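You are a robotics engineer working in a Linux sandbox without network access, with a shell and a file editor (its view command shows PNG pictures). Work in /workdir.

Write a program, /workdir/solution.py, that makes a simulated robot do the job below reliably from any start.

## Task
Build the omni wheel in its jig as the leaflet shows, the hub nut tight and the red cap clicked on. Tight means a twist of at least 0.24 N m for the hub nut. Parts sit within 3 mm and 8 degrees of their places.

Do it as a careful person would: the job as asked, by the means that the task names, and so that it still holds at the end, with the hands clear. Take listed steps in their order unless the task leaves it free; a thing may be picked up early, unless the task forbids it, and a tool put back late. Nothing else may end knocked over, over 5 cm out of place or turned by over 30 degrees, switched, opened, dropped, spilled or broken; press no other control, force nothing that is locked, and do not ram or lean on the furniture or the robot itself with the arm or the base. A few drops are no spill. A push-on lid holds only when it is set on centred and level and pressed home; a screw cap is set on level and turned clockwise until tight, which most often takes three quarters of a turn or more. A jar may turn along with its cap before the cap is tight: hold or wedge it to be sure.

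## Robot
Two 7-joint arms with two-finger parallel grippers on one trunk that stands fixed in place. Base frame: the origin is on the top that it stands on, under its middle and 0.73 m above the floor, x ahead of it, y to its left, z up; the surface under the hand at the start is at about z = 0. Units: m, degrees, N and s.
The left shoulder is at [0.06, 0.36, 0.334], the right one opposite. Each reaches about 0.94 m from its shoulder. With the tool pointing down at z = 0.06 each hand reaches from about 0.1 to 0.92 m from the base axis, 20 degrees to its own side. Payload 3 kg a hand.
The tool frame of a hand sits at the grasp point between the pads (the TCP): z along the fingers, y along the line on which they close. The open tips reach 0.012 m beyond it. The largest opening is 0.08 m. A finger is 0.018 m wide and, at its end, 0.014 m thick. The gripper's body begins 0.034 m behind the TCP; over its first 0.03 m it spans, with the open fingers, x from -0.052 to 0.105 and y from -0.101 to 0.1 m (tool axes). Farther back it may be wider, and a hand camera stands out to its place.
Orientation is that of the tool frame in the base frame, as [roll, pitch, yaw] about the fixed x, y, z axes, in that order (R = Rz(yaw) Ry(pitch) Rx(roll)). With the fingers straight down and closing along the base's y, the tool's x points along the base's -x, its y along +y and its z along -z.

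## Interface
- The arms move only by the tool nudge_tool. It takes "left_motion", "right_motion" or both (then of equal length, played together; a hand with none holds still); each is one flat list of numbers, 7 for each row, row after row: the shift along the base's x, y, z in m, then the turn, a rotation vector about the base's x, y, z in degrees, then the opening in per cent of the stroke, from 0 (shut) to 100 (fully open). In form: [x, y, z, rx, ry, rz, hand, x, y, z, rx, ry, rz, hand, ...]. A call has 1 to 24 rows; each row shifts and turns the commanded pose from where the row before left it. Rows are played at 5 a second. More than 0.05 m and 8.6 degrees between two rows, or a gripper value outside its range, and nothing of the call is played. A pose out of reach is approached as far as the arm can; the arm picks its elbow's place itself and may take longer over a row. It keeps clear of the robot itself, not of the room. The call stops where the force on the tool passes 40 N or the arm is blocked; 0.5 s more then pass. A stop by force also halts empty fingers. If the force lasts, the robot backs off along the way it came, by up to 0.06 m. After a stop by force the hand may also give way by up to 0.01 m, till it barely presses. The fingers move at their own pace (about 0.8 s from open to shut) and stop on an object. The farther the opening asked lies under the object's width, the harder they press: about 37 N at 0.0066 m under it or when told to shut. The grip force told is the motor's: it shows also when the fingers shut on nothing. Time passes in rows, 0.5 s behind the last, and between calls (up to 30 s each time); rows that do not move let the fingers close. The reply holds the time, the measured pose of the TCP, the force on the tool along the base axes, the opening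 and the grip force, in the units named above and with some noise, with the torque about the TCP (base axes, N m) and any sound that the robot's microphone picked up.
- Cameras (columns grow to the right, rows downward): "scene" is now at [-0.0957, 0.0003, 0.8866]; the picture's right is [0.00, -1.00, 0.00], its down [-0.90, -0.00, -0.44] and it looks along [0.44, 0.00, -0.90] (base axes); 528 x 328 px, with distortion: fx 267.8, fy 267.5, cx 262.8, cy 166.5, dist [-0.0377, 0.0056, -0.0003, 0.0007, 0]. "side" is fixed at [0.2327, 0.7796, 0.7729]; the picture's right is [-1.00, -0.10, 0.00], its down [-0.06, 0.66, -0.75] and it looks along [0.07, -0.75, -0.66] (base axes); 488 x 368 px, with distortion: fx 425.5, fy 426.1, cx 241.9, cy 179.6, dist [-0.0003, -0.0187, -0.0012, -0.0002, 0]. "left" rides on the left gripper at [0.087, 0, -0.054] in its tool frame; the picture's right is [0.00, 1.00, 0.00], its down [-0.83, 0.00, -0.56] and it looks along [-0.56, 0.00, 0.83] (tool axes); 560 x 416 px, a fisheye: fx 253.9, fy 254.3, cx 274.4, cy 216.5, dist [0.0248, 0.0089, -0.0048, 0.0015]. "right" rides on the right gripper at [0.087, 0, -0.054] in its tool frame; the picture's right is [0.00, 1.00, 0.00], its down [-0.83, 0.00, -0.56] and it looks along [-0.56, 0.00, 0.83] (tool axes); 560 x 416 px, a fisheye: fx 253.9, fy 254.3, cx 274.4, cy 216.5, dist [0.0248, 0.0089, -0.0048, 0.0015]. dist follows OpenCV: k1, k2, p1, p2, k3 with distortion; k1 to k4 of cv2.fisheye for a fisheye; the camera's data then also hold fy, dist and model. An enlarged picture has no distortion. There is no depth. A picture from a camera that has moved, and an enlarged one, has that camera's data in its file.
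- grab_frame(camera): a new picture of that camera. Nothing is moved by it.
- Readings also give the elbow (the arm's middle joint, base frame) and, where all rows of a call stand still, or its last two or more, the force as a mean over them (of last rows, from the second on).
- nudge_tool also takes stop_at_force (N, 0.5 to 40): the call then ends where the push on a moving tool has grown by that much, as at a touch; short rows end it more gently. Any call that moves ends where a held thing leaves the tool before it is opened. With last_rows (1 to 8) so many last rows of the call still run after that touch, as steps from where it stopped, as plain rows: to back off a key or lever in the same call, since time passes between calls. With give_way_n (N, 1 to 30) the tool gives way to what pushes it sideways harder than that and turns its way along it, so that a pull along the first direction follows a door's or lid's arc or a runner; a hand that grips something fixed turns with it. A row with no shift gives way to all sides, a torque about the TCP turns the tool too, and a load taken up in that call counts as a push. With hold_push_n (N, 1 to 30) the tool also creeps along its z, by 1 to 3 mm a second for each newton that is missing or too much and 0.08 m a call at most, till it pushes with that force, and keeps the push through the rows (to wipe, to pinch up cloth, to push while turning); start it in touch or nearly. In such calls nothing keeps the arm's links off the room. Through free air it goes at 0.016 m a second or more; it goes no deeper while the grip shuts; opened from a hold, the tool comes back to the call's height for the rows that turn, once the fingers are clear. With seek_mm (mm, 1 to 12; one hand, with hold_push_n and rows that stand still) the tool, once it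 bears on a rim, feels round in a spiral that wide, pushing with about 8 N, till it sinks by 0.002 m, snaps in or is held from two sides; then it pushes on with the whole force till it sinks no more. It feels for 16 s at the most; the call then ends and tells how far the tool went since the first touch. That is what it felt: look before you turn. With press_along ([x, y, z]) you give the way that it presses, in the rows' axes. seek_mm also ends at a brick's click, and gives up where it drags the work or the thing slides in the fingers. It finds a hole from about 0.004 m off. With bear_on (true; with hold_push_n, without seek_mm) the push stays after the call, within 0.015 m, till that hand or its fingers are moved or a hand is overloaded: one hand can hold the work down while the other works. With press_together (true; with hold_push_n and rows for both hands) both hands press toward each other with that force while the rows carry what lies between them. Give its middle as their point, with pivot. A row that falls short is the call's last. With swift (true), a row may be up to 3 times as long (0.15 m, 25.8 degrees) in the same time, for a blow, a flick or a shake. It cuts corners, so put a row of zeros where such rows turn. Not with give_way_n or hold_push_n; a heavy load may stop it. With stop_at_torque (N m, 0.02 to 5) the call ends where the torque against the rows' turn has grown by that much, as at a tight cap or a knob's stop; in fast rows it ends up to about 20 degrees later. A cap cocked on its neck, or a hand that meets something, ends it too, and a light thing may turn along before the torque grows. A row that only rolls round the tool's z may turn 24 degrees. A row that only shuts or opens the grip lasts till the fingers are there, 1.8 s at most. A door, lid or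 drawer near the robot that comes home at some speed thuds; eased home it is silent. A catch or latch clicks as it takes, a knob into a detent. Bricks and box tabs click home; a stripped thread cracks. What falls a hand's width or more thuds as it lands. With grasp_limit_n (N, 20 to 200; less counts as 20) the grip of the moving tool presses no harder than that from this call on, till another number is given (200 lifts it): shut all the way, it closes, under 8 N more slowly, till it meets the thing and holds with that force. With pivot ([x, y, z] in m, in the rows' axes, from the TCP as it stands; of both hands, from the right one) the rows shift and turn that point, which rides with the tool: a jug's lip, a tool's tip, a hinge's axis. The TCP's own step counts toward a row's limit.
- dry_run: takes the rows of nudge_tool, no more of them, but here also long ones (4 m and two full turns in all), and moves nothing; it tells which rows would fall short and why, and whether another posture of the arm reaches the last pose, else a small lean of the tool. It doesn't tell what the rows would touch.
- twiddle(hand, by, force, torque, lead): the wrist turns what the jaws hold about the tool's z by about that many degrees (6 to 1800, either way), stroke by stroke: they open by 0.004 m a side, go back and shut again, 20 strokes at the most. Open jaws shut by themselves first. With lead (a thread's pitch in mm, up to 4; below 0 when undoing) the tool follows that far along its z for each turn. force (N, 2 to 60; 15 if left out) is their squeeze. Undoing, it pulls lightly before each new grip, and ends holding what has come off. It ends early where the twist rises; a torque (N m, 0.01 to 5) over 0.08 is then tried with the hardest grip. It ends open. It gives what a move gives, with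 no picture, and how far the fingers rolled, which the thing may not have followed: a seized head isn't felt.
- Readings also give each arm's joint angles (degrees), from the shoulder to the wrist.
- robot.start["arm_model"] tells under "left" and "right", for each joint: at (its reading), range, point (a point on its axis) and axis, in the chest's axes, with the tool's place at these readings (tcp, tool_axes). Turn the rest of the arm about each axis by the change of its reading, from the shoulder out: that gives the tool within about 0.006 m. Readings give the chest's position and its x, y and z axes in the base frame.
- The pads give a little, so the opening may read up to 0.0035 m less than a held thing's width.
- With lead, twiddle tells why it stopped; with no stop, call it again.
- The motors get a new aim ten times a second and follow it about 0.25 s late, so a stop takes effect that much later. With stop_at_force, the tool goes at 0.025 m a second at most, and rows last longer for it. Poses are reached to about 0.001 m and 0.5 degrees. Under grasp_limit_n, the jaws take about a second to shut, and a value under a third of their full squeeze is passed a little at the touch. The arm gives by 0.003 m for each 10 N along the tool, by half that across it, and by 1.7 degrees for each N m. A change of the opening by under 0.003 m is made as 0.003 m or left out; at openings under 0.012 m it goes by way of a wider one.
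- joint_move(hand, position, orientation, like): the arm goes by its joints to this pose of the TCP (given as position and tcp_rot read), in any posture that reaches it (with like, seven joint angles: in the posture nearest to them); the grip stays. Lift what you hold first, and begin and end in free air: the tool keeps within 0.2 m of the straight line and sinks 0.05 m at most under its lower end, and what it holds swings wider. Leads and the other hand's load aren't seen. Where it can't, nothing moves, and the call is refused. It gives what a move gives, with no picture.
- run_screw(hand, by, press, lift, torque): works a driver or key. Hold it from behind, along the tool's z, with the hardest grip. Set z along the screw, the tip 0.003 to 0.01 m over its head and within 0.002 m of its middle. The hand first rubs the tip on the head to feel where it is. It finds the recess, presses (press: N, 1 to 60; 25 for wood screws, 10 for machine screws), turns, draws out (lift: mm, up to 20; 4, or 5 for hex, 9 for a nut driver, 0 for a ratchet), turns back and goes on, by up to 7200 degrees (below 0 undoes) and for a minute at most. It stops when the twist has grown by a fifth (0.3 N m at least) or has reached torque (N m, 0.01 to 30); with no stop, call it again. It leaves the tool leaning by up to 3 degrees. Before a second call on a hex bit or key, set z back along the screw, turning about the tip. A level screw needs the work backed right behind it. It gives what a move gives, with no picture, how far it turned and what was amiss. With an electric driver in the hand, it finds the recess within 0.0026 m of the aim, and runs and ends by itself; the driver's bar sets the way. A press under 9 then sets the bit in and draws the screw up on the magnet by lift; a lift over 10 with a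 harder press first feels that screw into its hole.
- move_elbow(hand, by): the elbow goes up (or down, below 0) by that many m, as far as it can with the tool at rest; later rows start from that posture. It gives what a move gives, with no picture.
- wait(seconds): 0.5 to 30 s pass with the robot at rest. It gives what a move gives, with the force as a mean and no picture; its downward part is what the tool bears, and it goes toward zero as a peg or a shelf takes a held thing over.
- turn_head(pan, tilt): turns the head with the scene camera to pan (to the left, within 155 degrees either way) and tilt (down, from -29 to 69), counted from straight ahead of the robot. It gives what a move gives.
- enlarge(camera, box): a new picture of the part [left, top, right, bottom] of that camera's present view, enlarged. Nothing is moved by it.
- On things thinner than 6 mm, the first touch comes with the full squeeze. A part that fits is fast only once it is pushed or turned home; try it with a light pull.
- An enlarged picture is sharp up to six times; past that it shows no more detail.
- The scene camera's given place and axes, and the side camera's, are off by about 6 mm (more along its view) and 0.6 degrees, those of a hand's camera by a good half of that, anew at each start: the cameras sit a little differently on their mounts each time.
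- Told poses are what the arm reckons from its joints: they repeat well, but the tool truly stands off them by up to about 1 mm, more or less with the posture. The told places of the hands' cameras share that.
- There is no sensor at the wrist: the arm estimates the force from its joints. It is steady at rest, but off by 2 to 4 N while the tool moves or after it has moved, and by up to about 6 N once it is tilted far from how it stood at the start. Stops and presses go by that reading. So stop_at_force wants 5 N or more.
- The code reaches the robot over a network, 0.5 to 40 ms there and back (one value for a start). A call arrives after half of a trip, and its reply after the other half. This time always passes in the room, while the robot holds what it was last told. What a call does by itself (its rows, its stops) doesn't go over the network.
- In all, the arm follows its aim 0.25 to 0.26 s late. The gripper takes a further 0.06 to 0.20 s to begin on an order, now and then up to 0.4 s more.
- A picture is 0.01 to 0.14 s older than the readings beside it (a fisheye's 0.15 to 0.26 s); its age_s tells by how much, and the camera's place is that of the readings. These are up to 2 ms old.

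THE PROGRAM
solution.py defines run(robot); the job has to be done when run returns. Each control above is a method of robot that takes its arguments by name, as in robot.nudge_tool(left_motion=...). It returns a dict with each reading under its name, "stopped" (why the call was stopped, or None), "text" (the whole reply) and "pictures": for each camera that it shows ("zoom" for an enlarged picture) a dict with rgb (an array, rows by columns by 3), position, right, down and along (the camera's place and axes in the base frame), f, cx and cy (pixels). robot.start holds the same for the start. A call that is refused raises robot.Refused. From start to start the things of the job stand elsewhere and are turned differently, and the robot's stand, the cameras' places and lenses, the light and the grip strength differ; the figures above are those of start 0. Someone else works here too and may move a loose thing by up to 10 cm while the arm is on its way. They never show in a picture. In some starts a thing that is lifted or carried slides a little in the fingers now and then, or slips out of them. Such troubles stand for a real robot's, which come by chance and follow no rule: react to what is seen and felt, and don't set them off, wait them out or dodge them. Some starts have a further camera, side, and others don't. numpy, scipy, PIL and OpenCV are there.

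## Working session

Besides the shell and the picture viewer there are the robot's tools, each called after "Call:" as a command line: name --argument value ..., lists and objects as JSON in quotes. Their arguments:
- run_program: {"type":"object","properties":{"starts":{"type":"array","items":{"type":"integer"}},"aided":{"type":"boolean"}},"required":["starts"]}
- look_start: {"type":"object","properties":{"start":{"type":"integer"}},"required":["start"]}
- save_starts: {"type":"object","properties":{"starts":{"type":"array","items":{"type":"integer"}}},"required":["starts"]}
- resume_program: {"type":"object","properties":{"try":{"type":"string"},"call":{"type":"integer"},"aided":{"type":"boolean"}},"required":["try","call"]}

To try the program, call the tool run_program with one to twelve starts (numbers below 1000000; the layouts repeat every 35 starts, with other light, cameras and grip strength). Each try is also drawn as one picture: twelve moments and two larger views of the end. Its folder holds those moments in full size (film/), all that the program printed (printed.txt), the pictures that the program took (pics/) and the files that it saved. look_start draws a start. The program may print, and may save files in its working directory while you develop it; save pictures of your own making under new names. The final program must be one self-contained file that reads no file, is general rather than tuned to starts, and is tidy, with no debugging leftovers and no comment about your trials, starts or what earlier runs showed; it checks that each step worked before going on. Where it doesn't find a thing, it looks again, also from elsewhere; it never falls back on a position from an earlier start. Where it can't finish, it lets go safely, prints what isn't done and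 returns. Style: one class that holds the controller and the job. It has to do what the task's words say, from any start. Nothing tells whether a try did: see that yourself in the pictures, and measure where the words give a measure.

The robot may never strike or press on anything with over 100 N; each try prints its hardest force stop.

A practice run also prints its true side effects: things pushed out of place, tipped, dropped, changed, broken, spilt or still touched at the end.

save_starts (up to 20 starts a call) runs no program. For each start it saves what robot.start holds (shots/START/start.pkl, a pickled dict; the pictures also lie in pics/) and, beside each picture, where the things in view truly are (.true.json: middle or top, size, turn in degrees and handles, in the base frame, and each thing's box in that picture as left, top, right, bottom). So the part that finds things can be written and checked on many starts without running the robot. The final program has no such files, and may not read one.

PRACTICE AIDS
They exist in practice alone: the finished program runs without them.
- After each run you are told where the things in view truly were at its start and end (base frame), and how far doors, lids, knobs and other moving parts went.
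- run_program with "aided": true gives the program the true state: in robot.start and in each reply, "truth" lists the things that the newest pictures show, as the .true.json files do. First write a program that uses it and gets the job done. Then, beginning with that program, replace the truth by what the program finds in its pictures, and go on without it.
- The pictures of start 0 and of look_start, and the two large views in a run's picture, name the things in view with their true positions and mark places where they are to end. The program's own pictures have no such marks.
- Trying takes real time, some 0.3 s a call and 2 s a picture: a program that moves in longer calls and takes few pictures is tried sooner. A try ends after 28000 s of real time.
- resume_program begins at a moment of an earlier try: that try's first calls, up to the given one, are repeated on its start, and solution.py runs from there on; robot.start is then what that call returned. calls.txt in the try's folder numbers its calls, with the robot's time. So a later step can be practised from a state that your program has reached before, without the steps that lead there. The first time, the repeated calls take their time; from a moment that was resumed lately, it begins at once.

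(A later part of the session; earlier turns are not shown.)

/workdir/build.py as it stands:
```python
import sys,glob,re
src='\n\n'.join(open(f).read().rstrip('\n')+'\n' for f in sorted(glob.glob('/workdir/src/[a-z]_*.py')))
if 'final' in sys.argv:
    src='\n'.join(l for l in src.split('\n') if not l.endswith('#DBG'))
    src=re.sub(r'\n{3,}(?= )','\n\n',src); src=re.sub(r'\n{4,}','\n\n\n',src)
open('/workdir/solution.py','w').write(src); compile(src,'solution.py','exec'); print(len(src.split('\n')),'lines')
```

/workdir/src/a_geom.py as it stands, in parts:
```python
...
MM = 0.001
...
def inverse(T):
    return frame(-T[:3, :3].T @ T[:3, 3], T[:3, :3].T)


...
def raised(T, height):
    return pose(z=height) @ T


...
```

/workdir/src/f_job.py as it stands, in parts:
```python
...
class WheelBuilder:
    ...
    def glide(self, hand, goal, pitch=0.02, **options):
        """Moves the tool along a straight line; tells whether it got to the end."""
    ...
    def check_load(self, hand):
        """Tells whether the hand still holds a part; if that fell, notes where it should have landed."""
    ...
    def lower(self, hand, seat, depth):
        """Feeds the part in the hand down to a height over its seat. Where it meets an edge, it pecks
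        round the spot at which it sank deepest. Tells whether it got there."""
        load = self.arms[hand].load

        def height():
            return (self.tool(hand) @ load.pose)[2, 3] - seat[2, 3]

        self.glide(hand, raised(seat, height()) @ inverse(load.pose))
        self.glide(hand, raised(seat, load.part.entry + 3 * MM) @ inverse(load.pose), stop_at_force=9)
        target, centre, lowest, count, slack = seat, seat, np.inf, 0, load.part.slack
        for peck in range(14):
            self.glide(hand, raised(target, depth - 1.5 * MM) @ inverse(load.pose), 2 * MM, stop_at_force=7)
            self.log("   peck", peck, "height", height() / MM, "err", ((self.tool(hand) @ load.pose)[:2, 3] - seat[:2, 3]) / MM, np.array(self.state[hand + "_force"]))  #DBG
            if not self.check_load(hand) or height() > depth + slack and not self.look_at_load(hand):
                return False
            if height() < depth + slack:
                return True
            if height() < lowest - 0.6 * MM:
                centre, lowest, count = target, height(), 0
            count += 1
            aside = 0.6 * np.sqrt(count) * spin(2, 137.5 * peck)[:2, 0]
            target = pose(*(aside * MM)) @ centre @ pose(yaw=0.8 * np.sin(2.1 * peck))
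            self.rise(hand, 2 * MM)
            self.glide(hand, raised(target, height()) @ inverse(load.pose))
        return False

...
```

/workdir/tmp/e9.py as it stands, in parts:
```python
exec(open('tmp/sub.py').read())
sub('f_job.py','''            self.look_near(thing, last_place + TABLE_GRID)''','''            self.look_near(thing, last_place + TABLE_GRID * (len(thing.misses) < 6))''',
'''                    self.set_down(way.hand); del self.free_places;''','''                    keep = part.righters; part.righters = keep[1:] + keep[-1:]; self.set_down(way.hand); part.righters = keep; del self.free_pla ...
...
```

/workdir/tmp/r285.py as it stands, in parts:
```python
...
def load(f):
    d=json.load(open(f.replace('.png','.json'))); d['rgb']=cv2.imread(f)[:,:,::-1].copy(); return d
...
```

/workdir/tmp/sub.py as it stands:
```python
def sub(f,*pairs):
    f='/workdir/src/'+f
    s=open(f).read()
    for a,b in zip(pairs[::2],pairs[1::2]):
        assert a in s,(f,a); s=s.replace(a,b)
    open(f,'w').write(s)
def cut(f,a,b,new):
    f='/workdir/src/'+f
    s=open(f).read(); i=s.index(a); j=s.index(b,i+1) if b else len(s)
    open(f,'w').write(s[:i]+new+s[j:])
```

```bash
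cd /workdir && sed -n '/def lower/,/def let_go/p' src/f_job.py | cut -c1-150; python3 - <<'E'
exec(open('tmp/sub.py').read())
sub('f_job.py','''        self.glide(hand, raised(seat, height()) @ inverse(load.pose))
        self.glide(hand, raised(seat, load.part.entry + 3 * MM) @ inverse(load.pose), stop_at_force=9)
''','''        for level, options in ((height(), {}), (load.part.entry + 3 * MM, {"stop_at_force": 9})):
            self.glide(hand, raised(seat, level) @ inverse(load.pose), **options)
            if not self.check_load(hand):
                return False
''')
E
grep -v '#DBG' src/b_shapes.py
```

```text
    def lower(self, hand, seat, depth):
        """Feeds the part in the hand down to a height over its seat. Where it meets an edge, it pecks
        round the spot at which it sank deepest. Tells whether it got there."""
        load = self.arms[hand].load

        def height():
            return (self.tool(hand) @ load.pose)[2, 3] - seat[2, 3]

        self.glide(hand, raised(seat, height()) @ inverse(load.pose))
        self.glide(hand, raised(seat, load.part.entry + 3 * MM) @ inverse(load.pose), stop_at_force=9)
        target, centre, lowest, count, slack = seat, seat, np.inf, 0, load.part.slack
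        for peck in range(14):
            self.glide(hand, raised(target, depth - 1.5 * MM) @ inverse(load.pose), 2 * MM, stop_at_force=7)
            self.log("   peck", peck, "height", height() / MM, "err", ((self.tool(hand) @ load.pose)[:2, 3] - seat[:2, 3]) / MM, np.array(self.state[h
            if not self.check_load(hand) or height() > depth + slack and not self.look_at_load(hand):
                return False
            if height() < depth + slack:
                return True
            if height() < lowest - 0.6 * MM:
                centre, lowest, count = target, height(), 0
            count += 1
            aside = 0.6 * np.sqrt(count) * spin(2, 137.5 * peck)[:2, 0]
            target = pose(*(aside * MM)) @ centre @ pose(yaw=0.8 * np.sin(2.1 * peck))
            self.rise(hand, 2 * MM)
            self.glide(hand, raised(target, height()) @ inverse(load.pose))
        return False

    def let_go(self, hand):
# ------------------------------------------------------------------ shapes, in millimetres

def line(a, b, pitch=2.0):
    """Edge samples: rows of a point and the edge's direction there."""
    a, b = np.array(a, float), np.array(b, float)
    count = max(2, int(np.linalg.norm(b - a) / pitch))
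    points = a + (np.arange(count)[:, None] + 1) / (count + 1) * (b - a)
    return np.hstack([points, np.tile(unit(b - a), (count, 1))])


def arc(radius, z, pitch=2.0, first=0, last=360, x=0, y=0):
    count = max(8, int(radius * (last - first) * DEG / pitch))
    angle = np.radians(first + (np.arange(count) + 0.5) / count * (last - first))
    c, s = np.cos(angle), np.sin(angle)
    return np.stack([x + radius * c, y + radius * s, z + 0 * c, -s, c, 0 * c], 1)


def moved(edges, T):
    return np.hstack([carry(T, edges[:, :3] * MM) / MM, edges[:, 3:] @ T[:3, :3].T])


def fourfold(*edges):
    return np.vstack([moved(np.vstack(edges), pose(yaw=90 * k)) for k in range(4)])


def square(half, z, pitch=2.0):
    return fourfold(line((half, -half, z), (half, half, z), pitch))


def contour(heights, radii, eye):
    """The two sides of a round body about z, as the eye sees them."""
    radii = radii + 0 * heights
    slope = np.gradient(radii, heights)
    cosine = (radii + slope * (eye[2] - heights)) / max(np.hypot(eye[0], eye[1]), 1e-6)
    sides = []
    for sign in (1, -1):
        angle = np.arctan2(eye[1], eye[0]) + sign * np.arccos(np.clip(cosine, -1, 1))
        points = np.stack([radii * np.cos(angle), radii * np.sin(angle), heights], 1)
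        sides.append(np.hstack([points, unit(np.gradient(points, axis=0))])[np.abs(cosine) < 1])
    return np.vstack(sides)


def outside(*excess):
    """The signed distance from a body, given by how far a point lies beyond each of its bounds."""
    return np.sqrt(sum(np.maximum(e, 0) ** 2 for e in excess)) + np.minimum(np.max(excess, 0), 0)


def block(P, x, y, low, high):
    return outside(np.abs(P[..., 0]) - x, np.abs(P[..., 1]) - y, np.maximum(low - P[..., 2], P[..., 2] - high))


def drum(P, radius, low, high):
    return outside(np.hypot(P[..., 0], P[..., 1]) - radius, np.maximum(low - P[..., 2], P[..., 2] - high))


def make_shape(edges, solid, rounds=(), period=90, front=None):
    """A rigid body: its sharp edges, its signed distance, its round sides (heights, radii, pose),
    the turn about z after which it looks the same (0 for a round one) and the side to see it from."""
    edges = np.vstack(edges)
    points = edges[:, :3] * MM
    middle = (points.min(0) + points.max(0)) / 2
    return Record(edges=edges, points=points, rounds=rounds, period=period, front=front, middle=middle,
                  radius=np.linalg.norm(points - middle, axis=1).max(),
                  distance=lambda P: solid(P / MM) * MM)


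def joined(members, period):
    """One shape made of shapes at poses."""
    inward = [(shape, inverse(place)) for shape, place in members]
    return make_shape([moved(shape.edges, place) for shape, place in members],
                      lambda P: np.min([shape.distance(carry(T, P * MM)) for shape, T in inward], 0) / MM,
                      [(heights, radii, place @ T) for shape, place in members for heights, radii, T in shape.rounds],
                      period)


def hidden_by(shape, points, eye):
    """Which of the points the body hides from the eye."""
    ray, gone = unit(eye - points), np.full(len(points), 0.8 * MM)
    hidden, going = np.zeros(len(points), bool), np.arange(len(points))
    end = np.minimum(np.linalg.norm(eye - points, axis=1), ((shape.middle - points) * ray).sum(1) + shape.radius)
    while len(going):
        gap = shape.distance(points[going] + gone[going, None] * ray[going])
        hidden[going] = gap < -0.08 * MM
        gone[going] += np.maximum(gap, 0.03 * shape.radius)
        going = going[~hidden[going] & (gone[going] < end[going])]
    return hidden


def outline(shape, eye, most=None):
    """The points and directions of the body's edges that the eye sees."""
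    edges = np.vstack([shape.edges] + [moved(contour(heights, radii, carry(inverse(T), eye) / MM), T)
                                       for heights, radii, T in shape.rounds])
    edges = edges[::len(edges) // most + 1] if most else edges
    edges = edges[~hidden_by(shape, edges[:, :3] * MM, eye)]
    return edges[:, :3] * MM, edges[:, 3:]


def jig_shape():
    screws = fourfold(arc(3.8, 16.2, x=59.7, y=59.7))
    return make_shape([square(70, 15, 4), square(70, 0, 8), square(18.7, 15), screws],
                      lambda P: np.maximum(block(P, 70, 70, 0, 15), -block(P, 18.7, 18.7, 8, 20)))


def hub_shape():
    """A square foot, a square post and a threaded stud."""
    edges = [square(17.65, 9.3), square(18, 1), square(7.7, 79.7, 1), arc(4.15, 92.4, 1),
             fourfold(line((7.8, 7.8, 10), (7.8, 7.8, 79)))]

    def solid(P):
        return np.min([block(P, 17.6, 17.6, 0, 9.3), block(P, 7.65, 7.65, 0, 79.7), drum(P, 4.15, 0, 92.4)], 0)

    return make_shape(edges, solid, [(np.arange(82, 91.0), 4.9, pose())])


def plate_shape(hole_turn, is_cover):
    """A disc with four bays and a square hole: a carrier has slots for the axles, a cover has a boss."""
    thick, top = (10.5, 20.5) if is_cover else (15.5, 15.5)
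    edges = [moved(square(8.33, top, 1.5), pose(yaw=hole_turn))]
    for z, pitch in ((thick, 2.0), (0.1, 4.0)):
        edges.append(fourfold(line((29.05, -20, z), (29.05, 20, z), pitch), arc(53, z, pitch, 23, 67),
                              *[line((29, y, z), (49, y, z), pitch) for y in (-20, 20)]))
    if is_cover:
        edges += [arc(15.9, top), arc(15.9, thick)]
    else:
        for y in (-1, 1):
            edges.append(fourfold(line((39.2, 25.3 * y, top), (44.8, 25.3 * y, top), 1.5),
                                  *[line((x, 20 * y, top), (x, 25.3 * y, top), 1.5) for x in (39.2, 44.8)]))
    hole_axes = spin(2, hole_turn)

    def solid(P):
        far, near = np.abs(P[..., :2]).max(-1), np.abs(P[..., :2]).min(-1)
        body = np.maximum(drum(P, 53, 0, thick), -outside(29 - far, near - 20))
        body = np.minimum(body, drum(P, 15.9, 0, top))
        return np.maximum(body, -block(P @ hole_axes, 8.4, 8.4, -50, 50))

    return make_shape(edges, solid)


def roller_shape():
    """A barrel on an axle along y; its origin is its middle."""
    lying = pose(roll=-90)
    along = np.linspace(-18, 18, 25)

    def girth(y):
        return 12 - 3.5 * (y / 19.3) ** 2

    def solid(P):
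        r, y = np.hypot(P[..., 0], P[..., 2]), np.abs(P[..., 1])
        return np.minimum(outside(r + 0.1 - girth(np.minimum(y, 19.3)), y - 19.2), outside(r - 2.4, y - 24.1))

    ends = [moved(arc(r, sign * y, 1.5), lying) for r, y in ((8.45, 19.2), (2.5, 24.1)) for sign in (1, -1)]
    axle = [(sign * np.arange(20.5, 24), 2.5, lying) for sign in (1, -1)]
    return make_shape(ends, solid, [(along, girth(along), lying)] + axle, period=180)


def nut_shape():
    """A knurled nut with a knob for the cap."""
    return make_shape([arc(17.4, 13), arc(17.7, 0.2), arc(7, 21, 1.5), arc(8, 20, 1.5), arc(5.3, 0, 1)],
                      lambda P: np.minimum(drum(P, 17.4, 0, 13), drum(P, 8, 0, 20)),
                      [(np.arange(1, 13.0, 2), 17.8, pose()), (np.arange(14, 20.0, 1.5), 8.0, pose())], period=0)


def cap_shape():
    return make_shape([arc(12.65, 13.9, 1.5), arc(13, 0, 1.5), arc(8.3, 0, 1)], lambda P: drum(P, 12.65, 0, 13.9),
                      [(np.arange(1.5, 13.0, 1.5), 13.0, pose())], period=0)


def rack_shape():
    """The rollers' holder: two pairs of rails along x on a board."""
    rails = [(sign * near, sign * (near + 5)) for near in (13, 58) for sign in (1, -1)]
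    edges = [line((-99.5, y, 22), (99.5, y, 22), 5) for rail in rails for y in rail]
    edges += [line((x, a, 22), (x, b, 22), 1.0) for a, b in rails for x in (-99.5, 99.5)]
    edges += [line((x, -58, 3), (x, 58, 3), 2) for x in (-99.5, 99.5)]

    def solid(P):
        folded = np.stack([P[..., 0], np.abs(np.abs(P[..., 1]) - 38) - 22.5, P[..., 2]], -1)
        return np.minimum(block(folded, 99.4, 2.4, 0, 21.9), block(P, 99.4, 65, 0, 2.9))

    return make_shape(edges, solid, period=180)


def leaflet_shape():
    """A board that leans back on its stand and faces -y, with the lines of its print."""
    face = spin(0, 60)

    def on_face(*corners):
        corners = [face @ (x, y, 0) + (0, -96.5, 1) for x, y in corners]
        return [line(a, b, 6) for a, b in zip(corners, corners[1:])]

    edges = on_face((-209, 0), (209, 0), (209, 304), (-209, 304), (-209, 0))
    for x in np.linspace(-200.5, 200.5, 5):
        edges += on_face((x, 10), (x, 274))
    for y in np.linspace(10, 274, 4):
        edges += on_face((-200, y), (200, y))
    edges += on_face((116, 13), (184, 13), (184, 83), (116, 83), (116, 13))
    edges += on_face((-168, 263), (-106, 242), (-131, 199), (-196, 218), (-168, 263))
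    return make_shape(edges, lambda P: np.maximum(block(P, 210, 96.5, 0, 265), (P + (0, 96.5, 0)) @ face[:, 2]),
                      period=360, front=np.array([0, -1, 0]))


def fingers_shape(gap):
    """The two fingers in the tool's frame, as something that blocks the view."""
    half = gap / 2 / MM

    def solid(P):
        y = np.abs(P[..., 1]) - half
        return outside(np.abs(P[..., 0]) - 10, np.maximum(-y, y - 17 + 0.25 * P[..., 2]), np.abs(P[..., 2] + 14) - 26)

    return make_shape([square(half + 25, z, 20) for z in (12, -40)], solid)
```

```bash
cd /workdir && grep -v '#DBG' src/c_vision.py
```

```text
# ------------------------------------------------------------------ pictures

HUES = {"red": 0, "blue": 128, "yellow": -80}


def told_camera(data):
    axes = Rotation.from_matrix(np.stack([data[k] for k in ("right", "down", "along")], 1))
    return frame(data["position"], axes.as_matrix())


def make_view(lens, camera):
    """A camera at a pose; the lens is the data that comes with its pictures."""
    return Record(lens=lens, camera=camera, size=np.array(lens["rgb"].shape[1::-1]))


def make_picture(lens, camera, grain=None):
    """A view with its picture. Its maps tell for eight directions how clearly an edge runs that way."""
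    picture = make_view(lens, camera)
    picture.smooth = cv2.GaussianBlur(lens["rgb"].astype(np.float32), (0, 0), 0.9)
    steps = np.linalg.norm(picture.smooth[::3, 2:] - picture.smooth[::3, :-2], axis=2)
    picture.grain = grain or max(float(np.median(np.append(steps[steps > 0], 0))) / 2, 0.3)
    gx, gy = (cv2.Sobel(picture.smooth, cv2.CV_32F, *order, scale=0.125) for order in ((1, 0), (0, 1)))
    xx, yy, xy = ((a * b).sum(2) for a, b in ((gx, gx), (gy, gy), (gx, gy)))
    angle, grid = np.arctan2(2 * xy, xx - yy) / 2, np.indices(xx.shape, np.float32)[::-1]
    uphill = np.array([np.cos(angle), np.sin(angle)])
    crest = np.all([xx + yy >= cv2.remap(xx + yy, *(grid + sign * uphill), cv2.INTER_LINEAR) for sign in (1, -1)], 0)
    xx, yy, xy = (cv2.GaussianBlur(one, (0, 0), 1.0) for one in (xx, yy, xy))
    scale = crest / (xx + yy + (2 * picture.grain) ** 2)
    picture.maps = [(255 * np.clip(((yy - xx) * np.cos(a) + 2 * xy * np.sin(a)) * scale, 0, 1) ** 2).astype(np.uint8)
                    for a in np.arange(8) * np.pi / 4]
    return picture


def widened(maps, radius):
    brush = cv2.getStructuringElement(cv2.MORPH_ELLIPSE, (2 * int(radius) + 1,) * 2)
    return [cv2.dilate(one, brush) for one in maps]


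def map_for(runs):
    """The edge map that each direction in a picture belongs to."""
    return np.rint(np.arctan2(-runs[:, 1], runs[:, 0]) * 8 / np.pi).astype(int) % 8


def project(view, points):
    local = carry(inverse(view.camera), points)
    x, y, z = local[..., 0], local[..., 1], local[..., 2]
    model, k = view.lens.get("model"), view.lens.get("dist")
    if model == "fisheye":
        r = np.hypot(x, y) + 1e-12
        t = np.arctan2(r, z)
        scale = t * (1 + t**2 * (k[0] + t**2 * (k[1] + t**2 * (k[2] + t**2 * k[3])))) / r
        x, y, seen = x * scale, y * scale, t < 1.08
    else:
        seen = z > 0.3 * np.hypot(x, y)
        x, y = x / np.where(seen, z, 1), y / np.where(seen, z, 1)
        if model == "radial":
            r2 = x * x + y * y
            scale = 1 + r2 * (k[0] + r2 * (k[1] + r2 * k[4]))
            x, y = (x * scale + 2 * k[2] * x * y + k[3] * (r2 + 2 * x * x),
                    y * scale + 2 * k[3] * x * y + k[2] * (r2 + 2 * y * y))
    f = view.lens["f"]
    pixels = np.stack([f * x + view.lens["cx"], view.lens.get("fy", f) * y + view.lens["cy"]], -1)
    return np.where(seen[..., None], pixels, -1e4)


def shows(view, pixels, border=3):
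    return ((pixels > border) & (pixels < view.size - 1 - border)).all(-1)


def sample(picture, pixels):
    """The colours at a two-dimensional array of pixels."""
    return cv2.remap(picture.smooth, pixels.astype(np.float32), None, cv2.INTER_CUBIC,
                     borderMode=cv2.BORDER_REPLICATE)


def edges_in(picture, shape, place, others=()):
    """The shape's visible edges in the picture: their pixels and directions, how they move with a
    twist of the shape, and the share of them that the other things leave to be seen."""
    eye = picture.camera[:3, 3]
    local, along = outline(shape, carry(inverse(place), eye))
    points = carry(place, local)
    pixels = project(picture, points)
    keep = shows(picture, pixels)
    for other, its_place in others:
        keep &= ~hidden_by(other, carry(inverse(its_place), points), carry(inverse(its_place), eye))
    local, along, points, pixels = local[keep], along[keep], points[keep], pixels[keep]
    flow = np.stack([project(picture, points + 1e-5 * axis) - pixels for axis in place[:3, :3].T], -1) / 1e-5
    tangent = unit(np.einsum("nij,nj->ni", flow, along))
    motion = np.concatenate([flow, np.cross(local[:, None], flow)], 2)
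    return pixels, tangent, motion, keep.sum() / max(len(keep), 1)


def colour_steps(picture, pixels, normal, reach):
    """The colour steps along each normal, shading apart: offsets, and strengths from 0 (no step) to 1."""
    offsets = np.arange(-reach - 1.5, reach + 1.6, 0.5)
    tangent = np.stack([normal[:, 1], -normal[:, 0]], 1)
    across = pixels[:, None] + offsets[:, None] * normal[:, None]
    profile = sum(sample(picture, across + k * tangent[:, None]) for k in (-3, -1.5, 0, 1.5, 3)) / 5
    rise = profile[:, 2:] - profile[:, :-2]
    slope = np.linalg.norm(rise - np.median(rise, axis=1, keepdims=True), axis=-1)
    before, here, after = slope[:, :-2], slope[:, 1:-1], slope[:, 2:]
    peak = (here > before) & (here >= after) & shows(picture, across[:, 2:-2])
    fine = np.where(peak, 0.25 * (after - before) / np.maximum(2 * here - before - after, 1e-6), 0)
    return offsets[2:-2] + fine, peak * here**2 / (here**2 + (3 * picture.grain) ** 2)


def search(picture, shape, place, span, others):
    """The best pose on a grid of twists within the span, from coarse to fine."""
    pixels, tangent, motion, _ = edges_in(picture, shape, place, others)
    free = np.flatnonzero(span)
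    if len(pixels) < 10 or not len(free):
        return place
    sway = np.sqrt((motion[..., free] ** 2).sum(1).mean(0)) * span[free]
    pitch = max(2.0, (np.prod(2 * np.maximum(sway, 2)) / 12000) ** (1 / len(free)))
    counts = np.ceil(sway / pitch).astype(int)
    grid = np.stack(np.meshgrid(*[np.linspace(-s, s, 2 * n + 1) for s, n in zip(span[free], counts)]), -1)
    grid = grid.reshape(-1, len(free))
    play = np.abs(motion) @ span
    low, high = np.clip([(pixels - play).min(0), (pixels + play).max(0) + 1], 0, picture.size - 1).astype(int)
    window = [one[low[1]:high[1] + 1, low[0]:high[0] + 1] for one in picture.maps]
    maps = np.array([cv2.GaussianBlur(one, (0, 0), pitch / 2) for one in widened(window, pitch / 2)])
    ways, support = map_for(tangent), []
    for twists in np.array_split(grid, len(grid) // 200 + 1):
        u, v = (np.clip(np.rint(pixels[:, k] + twists @ motion[:, k, free].T), low[k], high[k]).astype(int) - low[k]
                for k in (0, 1))
        support.extend(maps[ways, v, u].sum(1))
    place = twisted(place, grid[np.argmax(support)] @ np.eye(6)[free])
    return search(picture, shape, place, span * 0.4, others) if sway.max() > 15 else place


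def fit(picture, shape, prior, span, sigma=None, others=()):
    """Searches the span round the prior pose, then refines by robust least squares; sigma tells
    how far the pose may leave the prior. The score is the share of the visible edges that the
    picture bears out; the evidence counts the edges for the pose less those against it."""
    place = search(picture, shape, prior, span, others)
    firmness = 1 / np.maximum(span if sigma is None else sigma, 1e-6) ** 2
    for widths in ((2.5, 2.0, 1.5), (1.3, 1.0, 0.8, 0.8)):
        pixels, tangent, motion, cover = edges_in(picture, shape, place, others)
        if len(pixels) < 10:
            return Record(pose=prior, information=np.zeros((6, 6)), score=0.0, cover=0.0, evidence=-np.inf)
        normal = np.stack([-tangent[:, 1], tangent[:, 0]], 1)
        jacobian = np.einsum("ni,nij->nj", normal, motion)
        offsets, strength = colour_steps(picture, pixels, normal, 3 * np.ceil(widths[0]))
        twist, rows = np.zeros(6), np.arange(len(pixels))
        for width in widths:
            weight = strength * np.exp(-0.5 * ((offsets - (jacobian @ twist)[:, None]) / width) ** 2)
            best = weight.argmax(1)
            weighted = jacobian.T * weight[rows, best] / 4
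            information = weighted @ jacobian
            twist = np.linalg.solve(information + np.diag(firmness),
                                    weighted @ offsets[rows, best] + firmness * twist_between(place, prior))
        place = twisted(place, twist)
    score = weight[rows, best].mean()
    return Record(pose=place, information=information, score=score, cover=cover, evidence=(score - 0.4) * len(rows))


def has_colour(picture, shape, place, colour):
    """Whether the picture shows a colour within the shape, judged against the table's. Glare may
    leave little of a colour, but does not change its hue."""
    inner = shape.middle + (shape.points - shape.middle) * (0.7, 0.7, 1)
    own = sample(picture, project(picture, carry(place, inner))[None])[0]
    red, green, blue = np.log((own.clip(0) + 4) / (picture.usual + 4)).T
    tints = {name: (red - green + 1j * (blue - green)) / np.exp(1j * hue * DEG) for name, hue in HUES.items()}
    strengths = {name: tint.real - np.abs(tint.imag) for name, tint in tints.items()}
    if colour in HUES:
        return np.percentile(strengths[colour], 70) > 0.12
    return max(map(np.median, strengths.values())) < 0.22 and (colour == "metal" or np.median(green) < -0.35)


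def make_plan(pictures, low, high, pitch):
    """One picture of the table between two corners, as if taken straight down from the same place."""
    eye = pictures[0].camera[:3, 3]
    x, y = np.meshgrid(np.arange(low[0], high[0], pitch), np.arange(high[1], low[1], -pitch))
    ground = np.stack([x, y, 0 * x], -1)
    total, weights = np.zeros(ground.shape, np.float32), np.zeros(x.shape, np.float32)
    for picture in pictures:
        pixels = project(picture, ground).astype(np.float32)
        weight = np.clip(np.minimum(pixels, picture.size - 1 - pixels).min(-1), 0, 20).astype(np.float32)
        total += weight[..., None] * cv2.remap(picture.lens["rgb"], pixels, None, cv2.INTER_LINEAR)
        weights += weight
    lens = {"rgb": total / np.maximum(weights, 1e-6)[..., None], "f": eye[2] / pitch,
            "cx": (eye[0] - low[0]) / pitch, "cy": (high[1] - eye[1]) / pitch}
    plan = make_picture(lens, frame(eye, spin(0, 180)), float(np.median([picture.grain for picture in pictures])))
    plan.open = cv2.erode((weights > 0).astype(np.uint8), np.ones((9, 9), np.uint8))
    plan.maps, plan.usual = [one * plan.open for one in plan.maps], np.median(plan.smooth[plan.open > 0], 0)
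    return plan


def rule_out(plan, points):
    """Marks what the hull of these points hides as no place to look for things."""
    points = points[points[:, 2] < 0.85 * plan.camera[2, 3]]
    pixels = project(plan, points)
    pixels = pixels[pixels[:, 0] > -1e4]
    if len(pixels) > 2:
        cv2.fillConvexPoly(plan.open, cv2.convexHull(pixels.astype(np.int32)), 0)


def hunt(plan, shape, rest, low, high, count):
    """The likeliest poses of a shape in a plan view, between two corners; rest is its pose
    before it is turned about z and shifted."""
    eye, pitch = plan.camera[:3, 3], plan.camera[2, 3] / plan.lens["f"]
    slack = np.clip(shape.radius / 20, 1.6 * pitch, 8 * MM)
    maps = np.array(widened(plan.maps, round(slack / pitch) + 1), np.int16)
    maps -= np.roll(maps, 4, axis=0) // 2
    sweep = np.linalg.norm((shape.points @ rest[:3, :3].T)[:, :2], axis=1).max()
    period = shape.period if is_level(rest) else 360
    yaws = np.linspace(0, period, int(period * DEG * sweep / (2 * slack)) + 1, endpoint=False)
    xs, ys = (np.arange(a, b, 1.5 * slack) for a, b in zip(low, high))
    fewest = 0.4 * min(160, len(shape.edges))
    scores = np.zeros((len(yaws), len(ys), len(xs)), np.float32)
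    blocks = [np.array_split(np.arange(len(v)), int(np.ptp(v) / (0.35 * eye[2])) + 1) for v in (ys, xs)]
    for (k, yaw), rows, columns in itertools.product(enumerate(yaws), *blocks):
        turned, middle = pose(yaw=yaw) @ rest, np.array([xs[columns].mean(), ys[rows].mean(), 0])
        own_eye = carry(inverse(turned), eye - middle)
        if shape.front is not None and shape.front @ unit(own_eye) < 0.05:
            continue
        points, along = outline(shape, own_eye, 160)
        points, along = carry(turned, points), along @ turned[:3, :3].T
        ways = map_for(project(plan, middle + points + MM * along) - project(plan, middle + points))
        zoom = plan.lens["f"] / np.maximum(eye[2] - points[:, 2:], 0.05)
        u = np.rint(plan.lens["cx"] + zoom * (xs[columns] + points[:, :1] - eye[0])).astype(int)
        v = np.rint(plan.lens["cy"] - zoom * (ys[rows] + points[:, 1:2] - eye[1])).astype(int)
        u, v = np.clip(u, 0, plan.size[0] - 1), np.clip(v, 0, plan.size[1] - 1)
        total = sum(maps[way][np.ix_(b, a)].astype(np.float32) for way, a, b in zip(ways, u, v))
        scores[k, rows[0]:rows[-1] + 1, columns[0]:columns[-1] + 1] = total / max(len(ways), fewest) / 255
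    spots = project(plan, np.stack(np.broadcast_arrays(xs, ys[:, None], rest[2, 3] + shape.middle[2]), -1))
    best = scores.max(0) * cv2.remap(plan.open, spots.astype(np.float32), None, cv2.INTER_NEAREST)
    span, found = np.array([2 * slack, 2 * slack, 0, 0, 0, 2 * slack / sweep * (period > 0)]), []
    while len(found) < count and best.max() > 0.1:
        row, column = np.unravel_index(best.argmax(), best.shape)
        place = pose(xs[column], ys[row], 0, yaws[scores[:, row, column].argmax()])
        seen = fit(plan, joined([(shape, rest)], period), place, span)
        found.append(Record(pose=seen.pose @ rest, score=(seen.score * seen.cover + best[row, column]) / 2))
        best[np.hypot(xs - xs[column], ys[:, None] - ys[row]) < min(shape.radius, 0.03)] = 0
    return sorted(found, key=lambda seen: -seen.score)


def box_round(view, points, margin):
    """The part of a camera's view that shows these points with a margin, or None."""
    corners = np.array(list(itertools.product((-margin, margin), repeat=3)))
    pixels = project(view, (points[:, None] + corners).reshape(-1, 3))
    pixels = pixels[pixels[:, 0] > -1e4]
    if not len(pixels):
        return None
    low, high = np.clip(pixels.min(0), 0, view.size), np.clip(pixels.max(0), 0, view.size)
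    return np.r_[low, high].astype(int) if (high - low).min() > 12 else None


def tiles_of(box, count):
    """Overlapping boxes that cover a box, count of them along each side."""
    size = (box[2:] - box[:2]) / count
    for corner in itertools.product(range(count), repeat=2):
        low = box[:2] + size * corner
        yield np.r_[np.maximum(low - 0.06 * size, box[:2]), np.minimum(low + 1.06 * size, box[2:])].astype(int)


def solve_mount(sightings, guess):
    """How a hand's camera is twisted on its mount and where the jig lies on the table, from
    sightings of the jig: the camera's told pose, the jig's pose in it, and the information.
    Also tells how many of the sightings agree with that."""
    weights = [np.linalg.cholesky(np.linalg.inv(np.linalg.inv(information + np.eye(6))
                                                + np.diag(spread(0.2, 0.2, 0.2, 0.05, 0.05, 0.05) ** 2))).T
               for _, _, information in sightings]

    def errors(p):
        jig = pose(p[6], p[7], 0, p[8])
        return np.concatenate([p[:6] / spread(3, 3, 6, 0.4, 0.4, 0.4)] + [
            weight @ twist_between(twisted(camera, p[:6]) @ seen, jig)
            for weight, (camera, seen, _) in zip(weights, sightings)])

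    p = least_squares(errors, np.r_[np.zeros(6), guess[:2, 3], yaw_of(guess)], x_scale="jac", loss="soft_l1").x
    return p[:6], pose(p[6], p[7], 0, p[8]), (np.abs(errors(p)[6:]).reshape(-1, 6).max(1) < 5).sum()
```

```bash
cd /workdir && python3 build.py final; grep -cE 'DBG|open\(|pickle|self\.log' solution.py; awk 'length>120{print FNR": "length}' solution.py; python3 - <<'E'
import ast,re,collections
s=open('/workdir/solution.py').read(); t=ast.parse(s)
names=collections.Counter(re.findall(r'\w+',s))
for n in ast.walk(t):
    if isinstance(n,ast.FunctionDef):
        if names[n.name]<2 and n.name not in('run','__init__'): print('unused def',n.name)
        st={x.id for x in ast.walk(n) if isinstance(x,ast.Name) and isinstance(x.ctx,ast.Store)}|{a.arg for a in n.args.args}
        ld={x.id for x in ast.walk(n) if isinstance(x,ast.Name) and isinstance(x.ctx,ast.Load)}
        if st-ld-{'_','self'}: print(n.name,'unused',st-ld)
for n in t.body:
    if isinstance(n,ast.Assign):
        for x in ast.walk(n.targets[0]):
            if isinstance(x,ast.Name) and names[x.id]<2: print('unused const',x.id)
print([n.name for n in t.body if isinstance(n,ast.ClassDef)])
E
grep -n '#' solution.py | grep -v -- '-----' | cut -c1-140; grep -niE 'trial|earlier|start [0-9]|layout' solution.py; OMP_NUM_THREADS=1 timeout 300 python3 tmp/fake.py 6 2>&1 | cut -c1-300; cp solution.py old/final_047.py
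```

```text
1747 lines
0
['WheelBuilder']
595:FINGERTIPS = np.array(list(itertools.product((-9, 9), (-0.5, 0.5), [12])))  # x and z in mm, y in gaps
597:# Balls that fill each link, as x, y, z and radius from the joint before it.
719:TIGHT, TIGHT_ENOUGH = 0.45, 0.33  # N m: the twist to give the nut, and the least to make do with
6 384s cpu30 The wheel is built; the nut bore a twist of 1.00 N m.  [('p', 'hub', 'l', 3.9), ('p', 'nut', 'r', 10.0), ('s', 'nut', '', 0.9)] ['jump31@[ 0.34 -0.11  0.11]']
```

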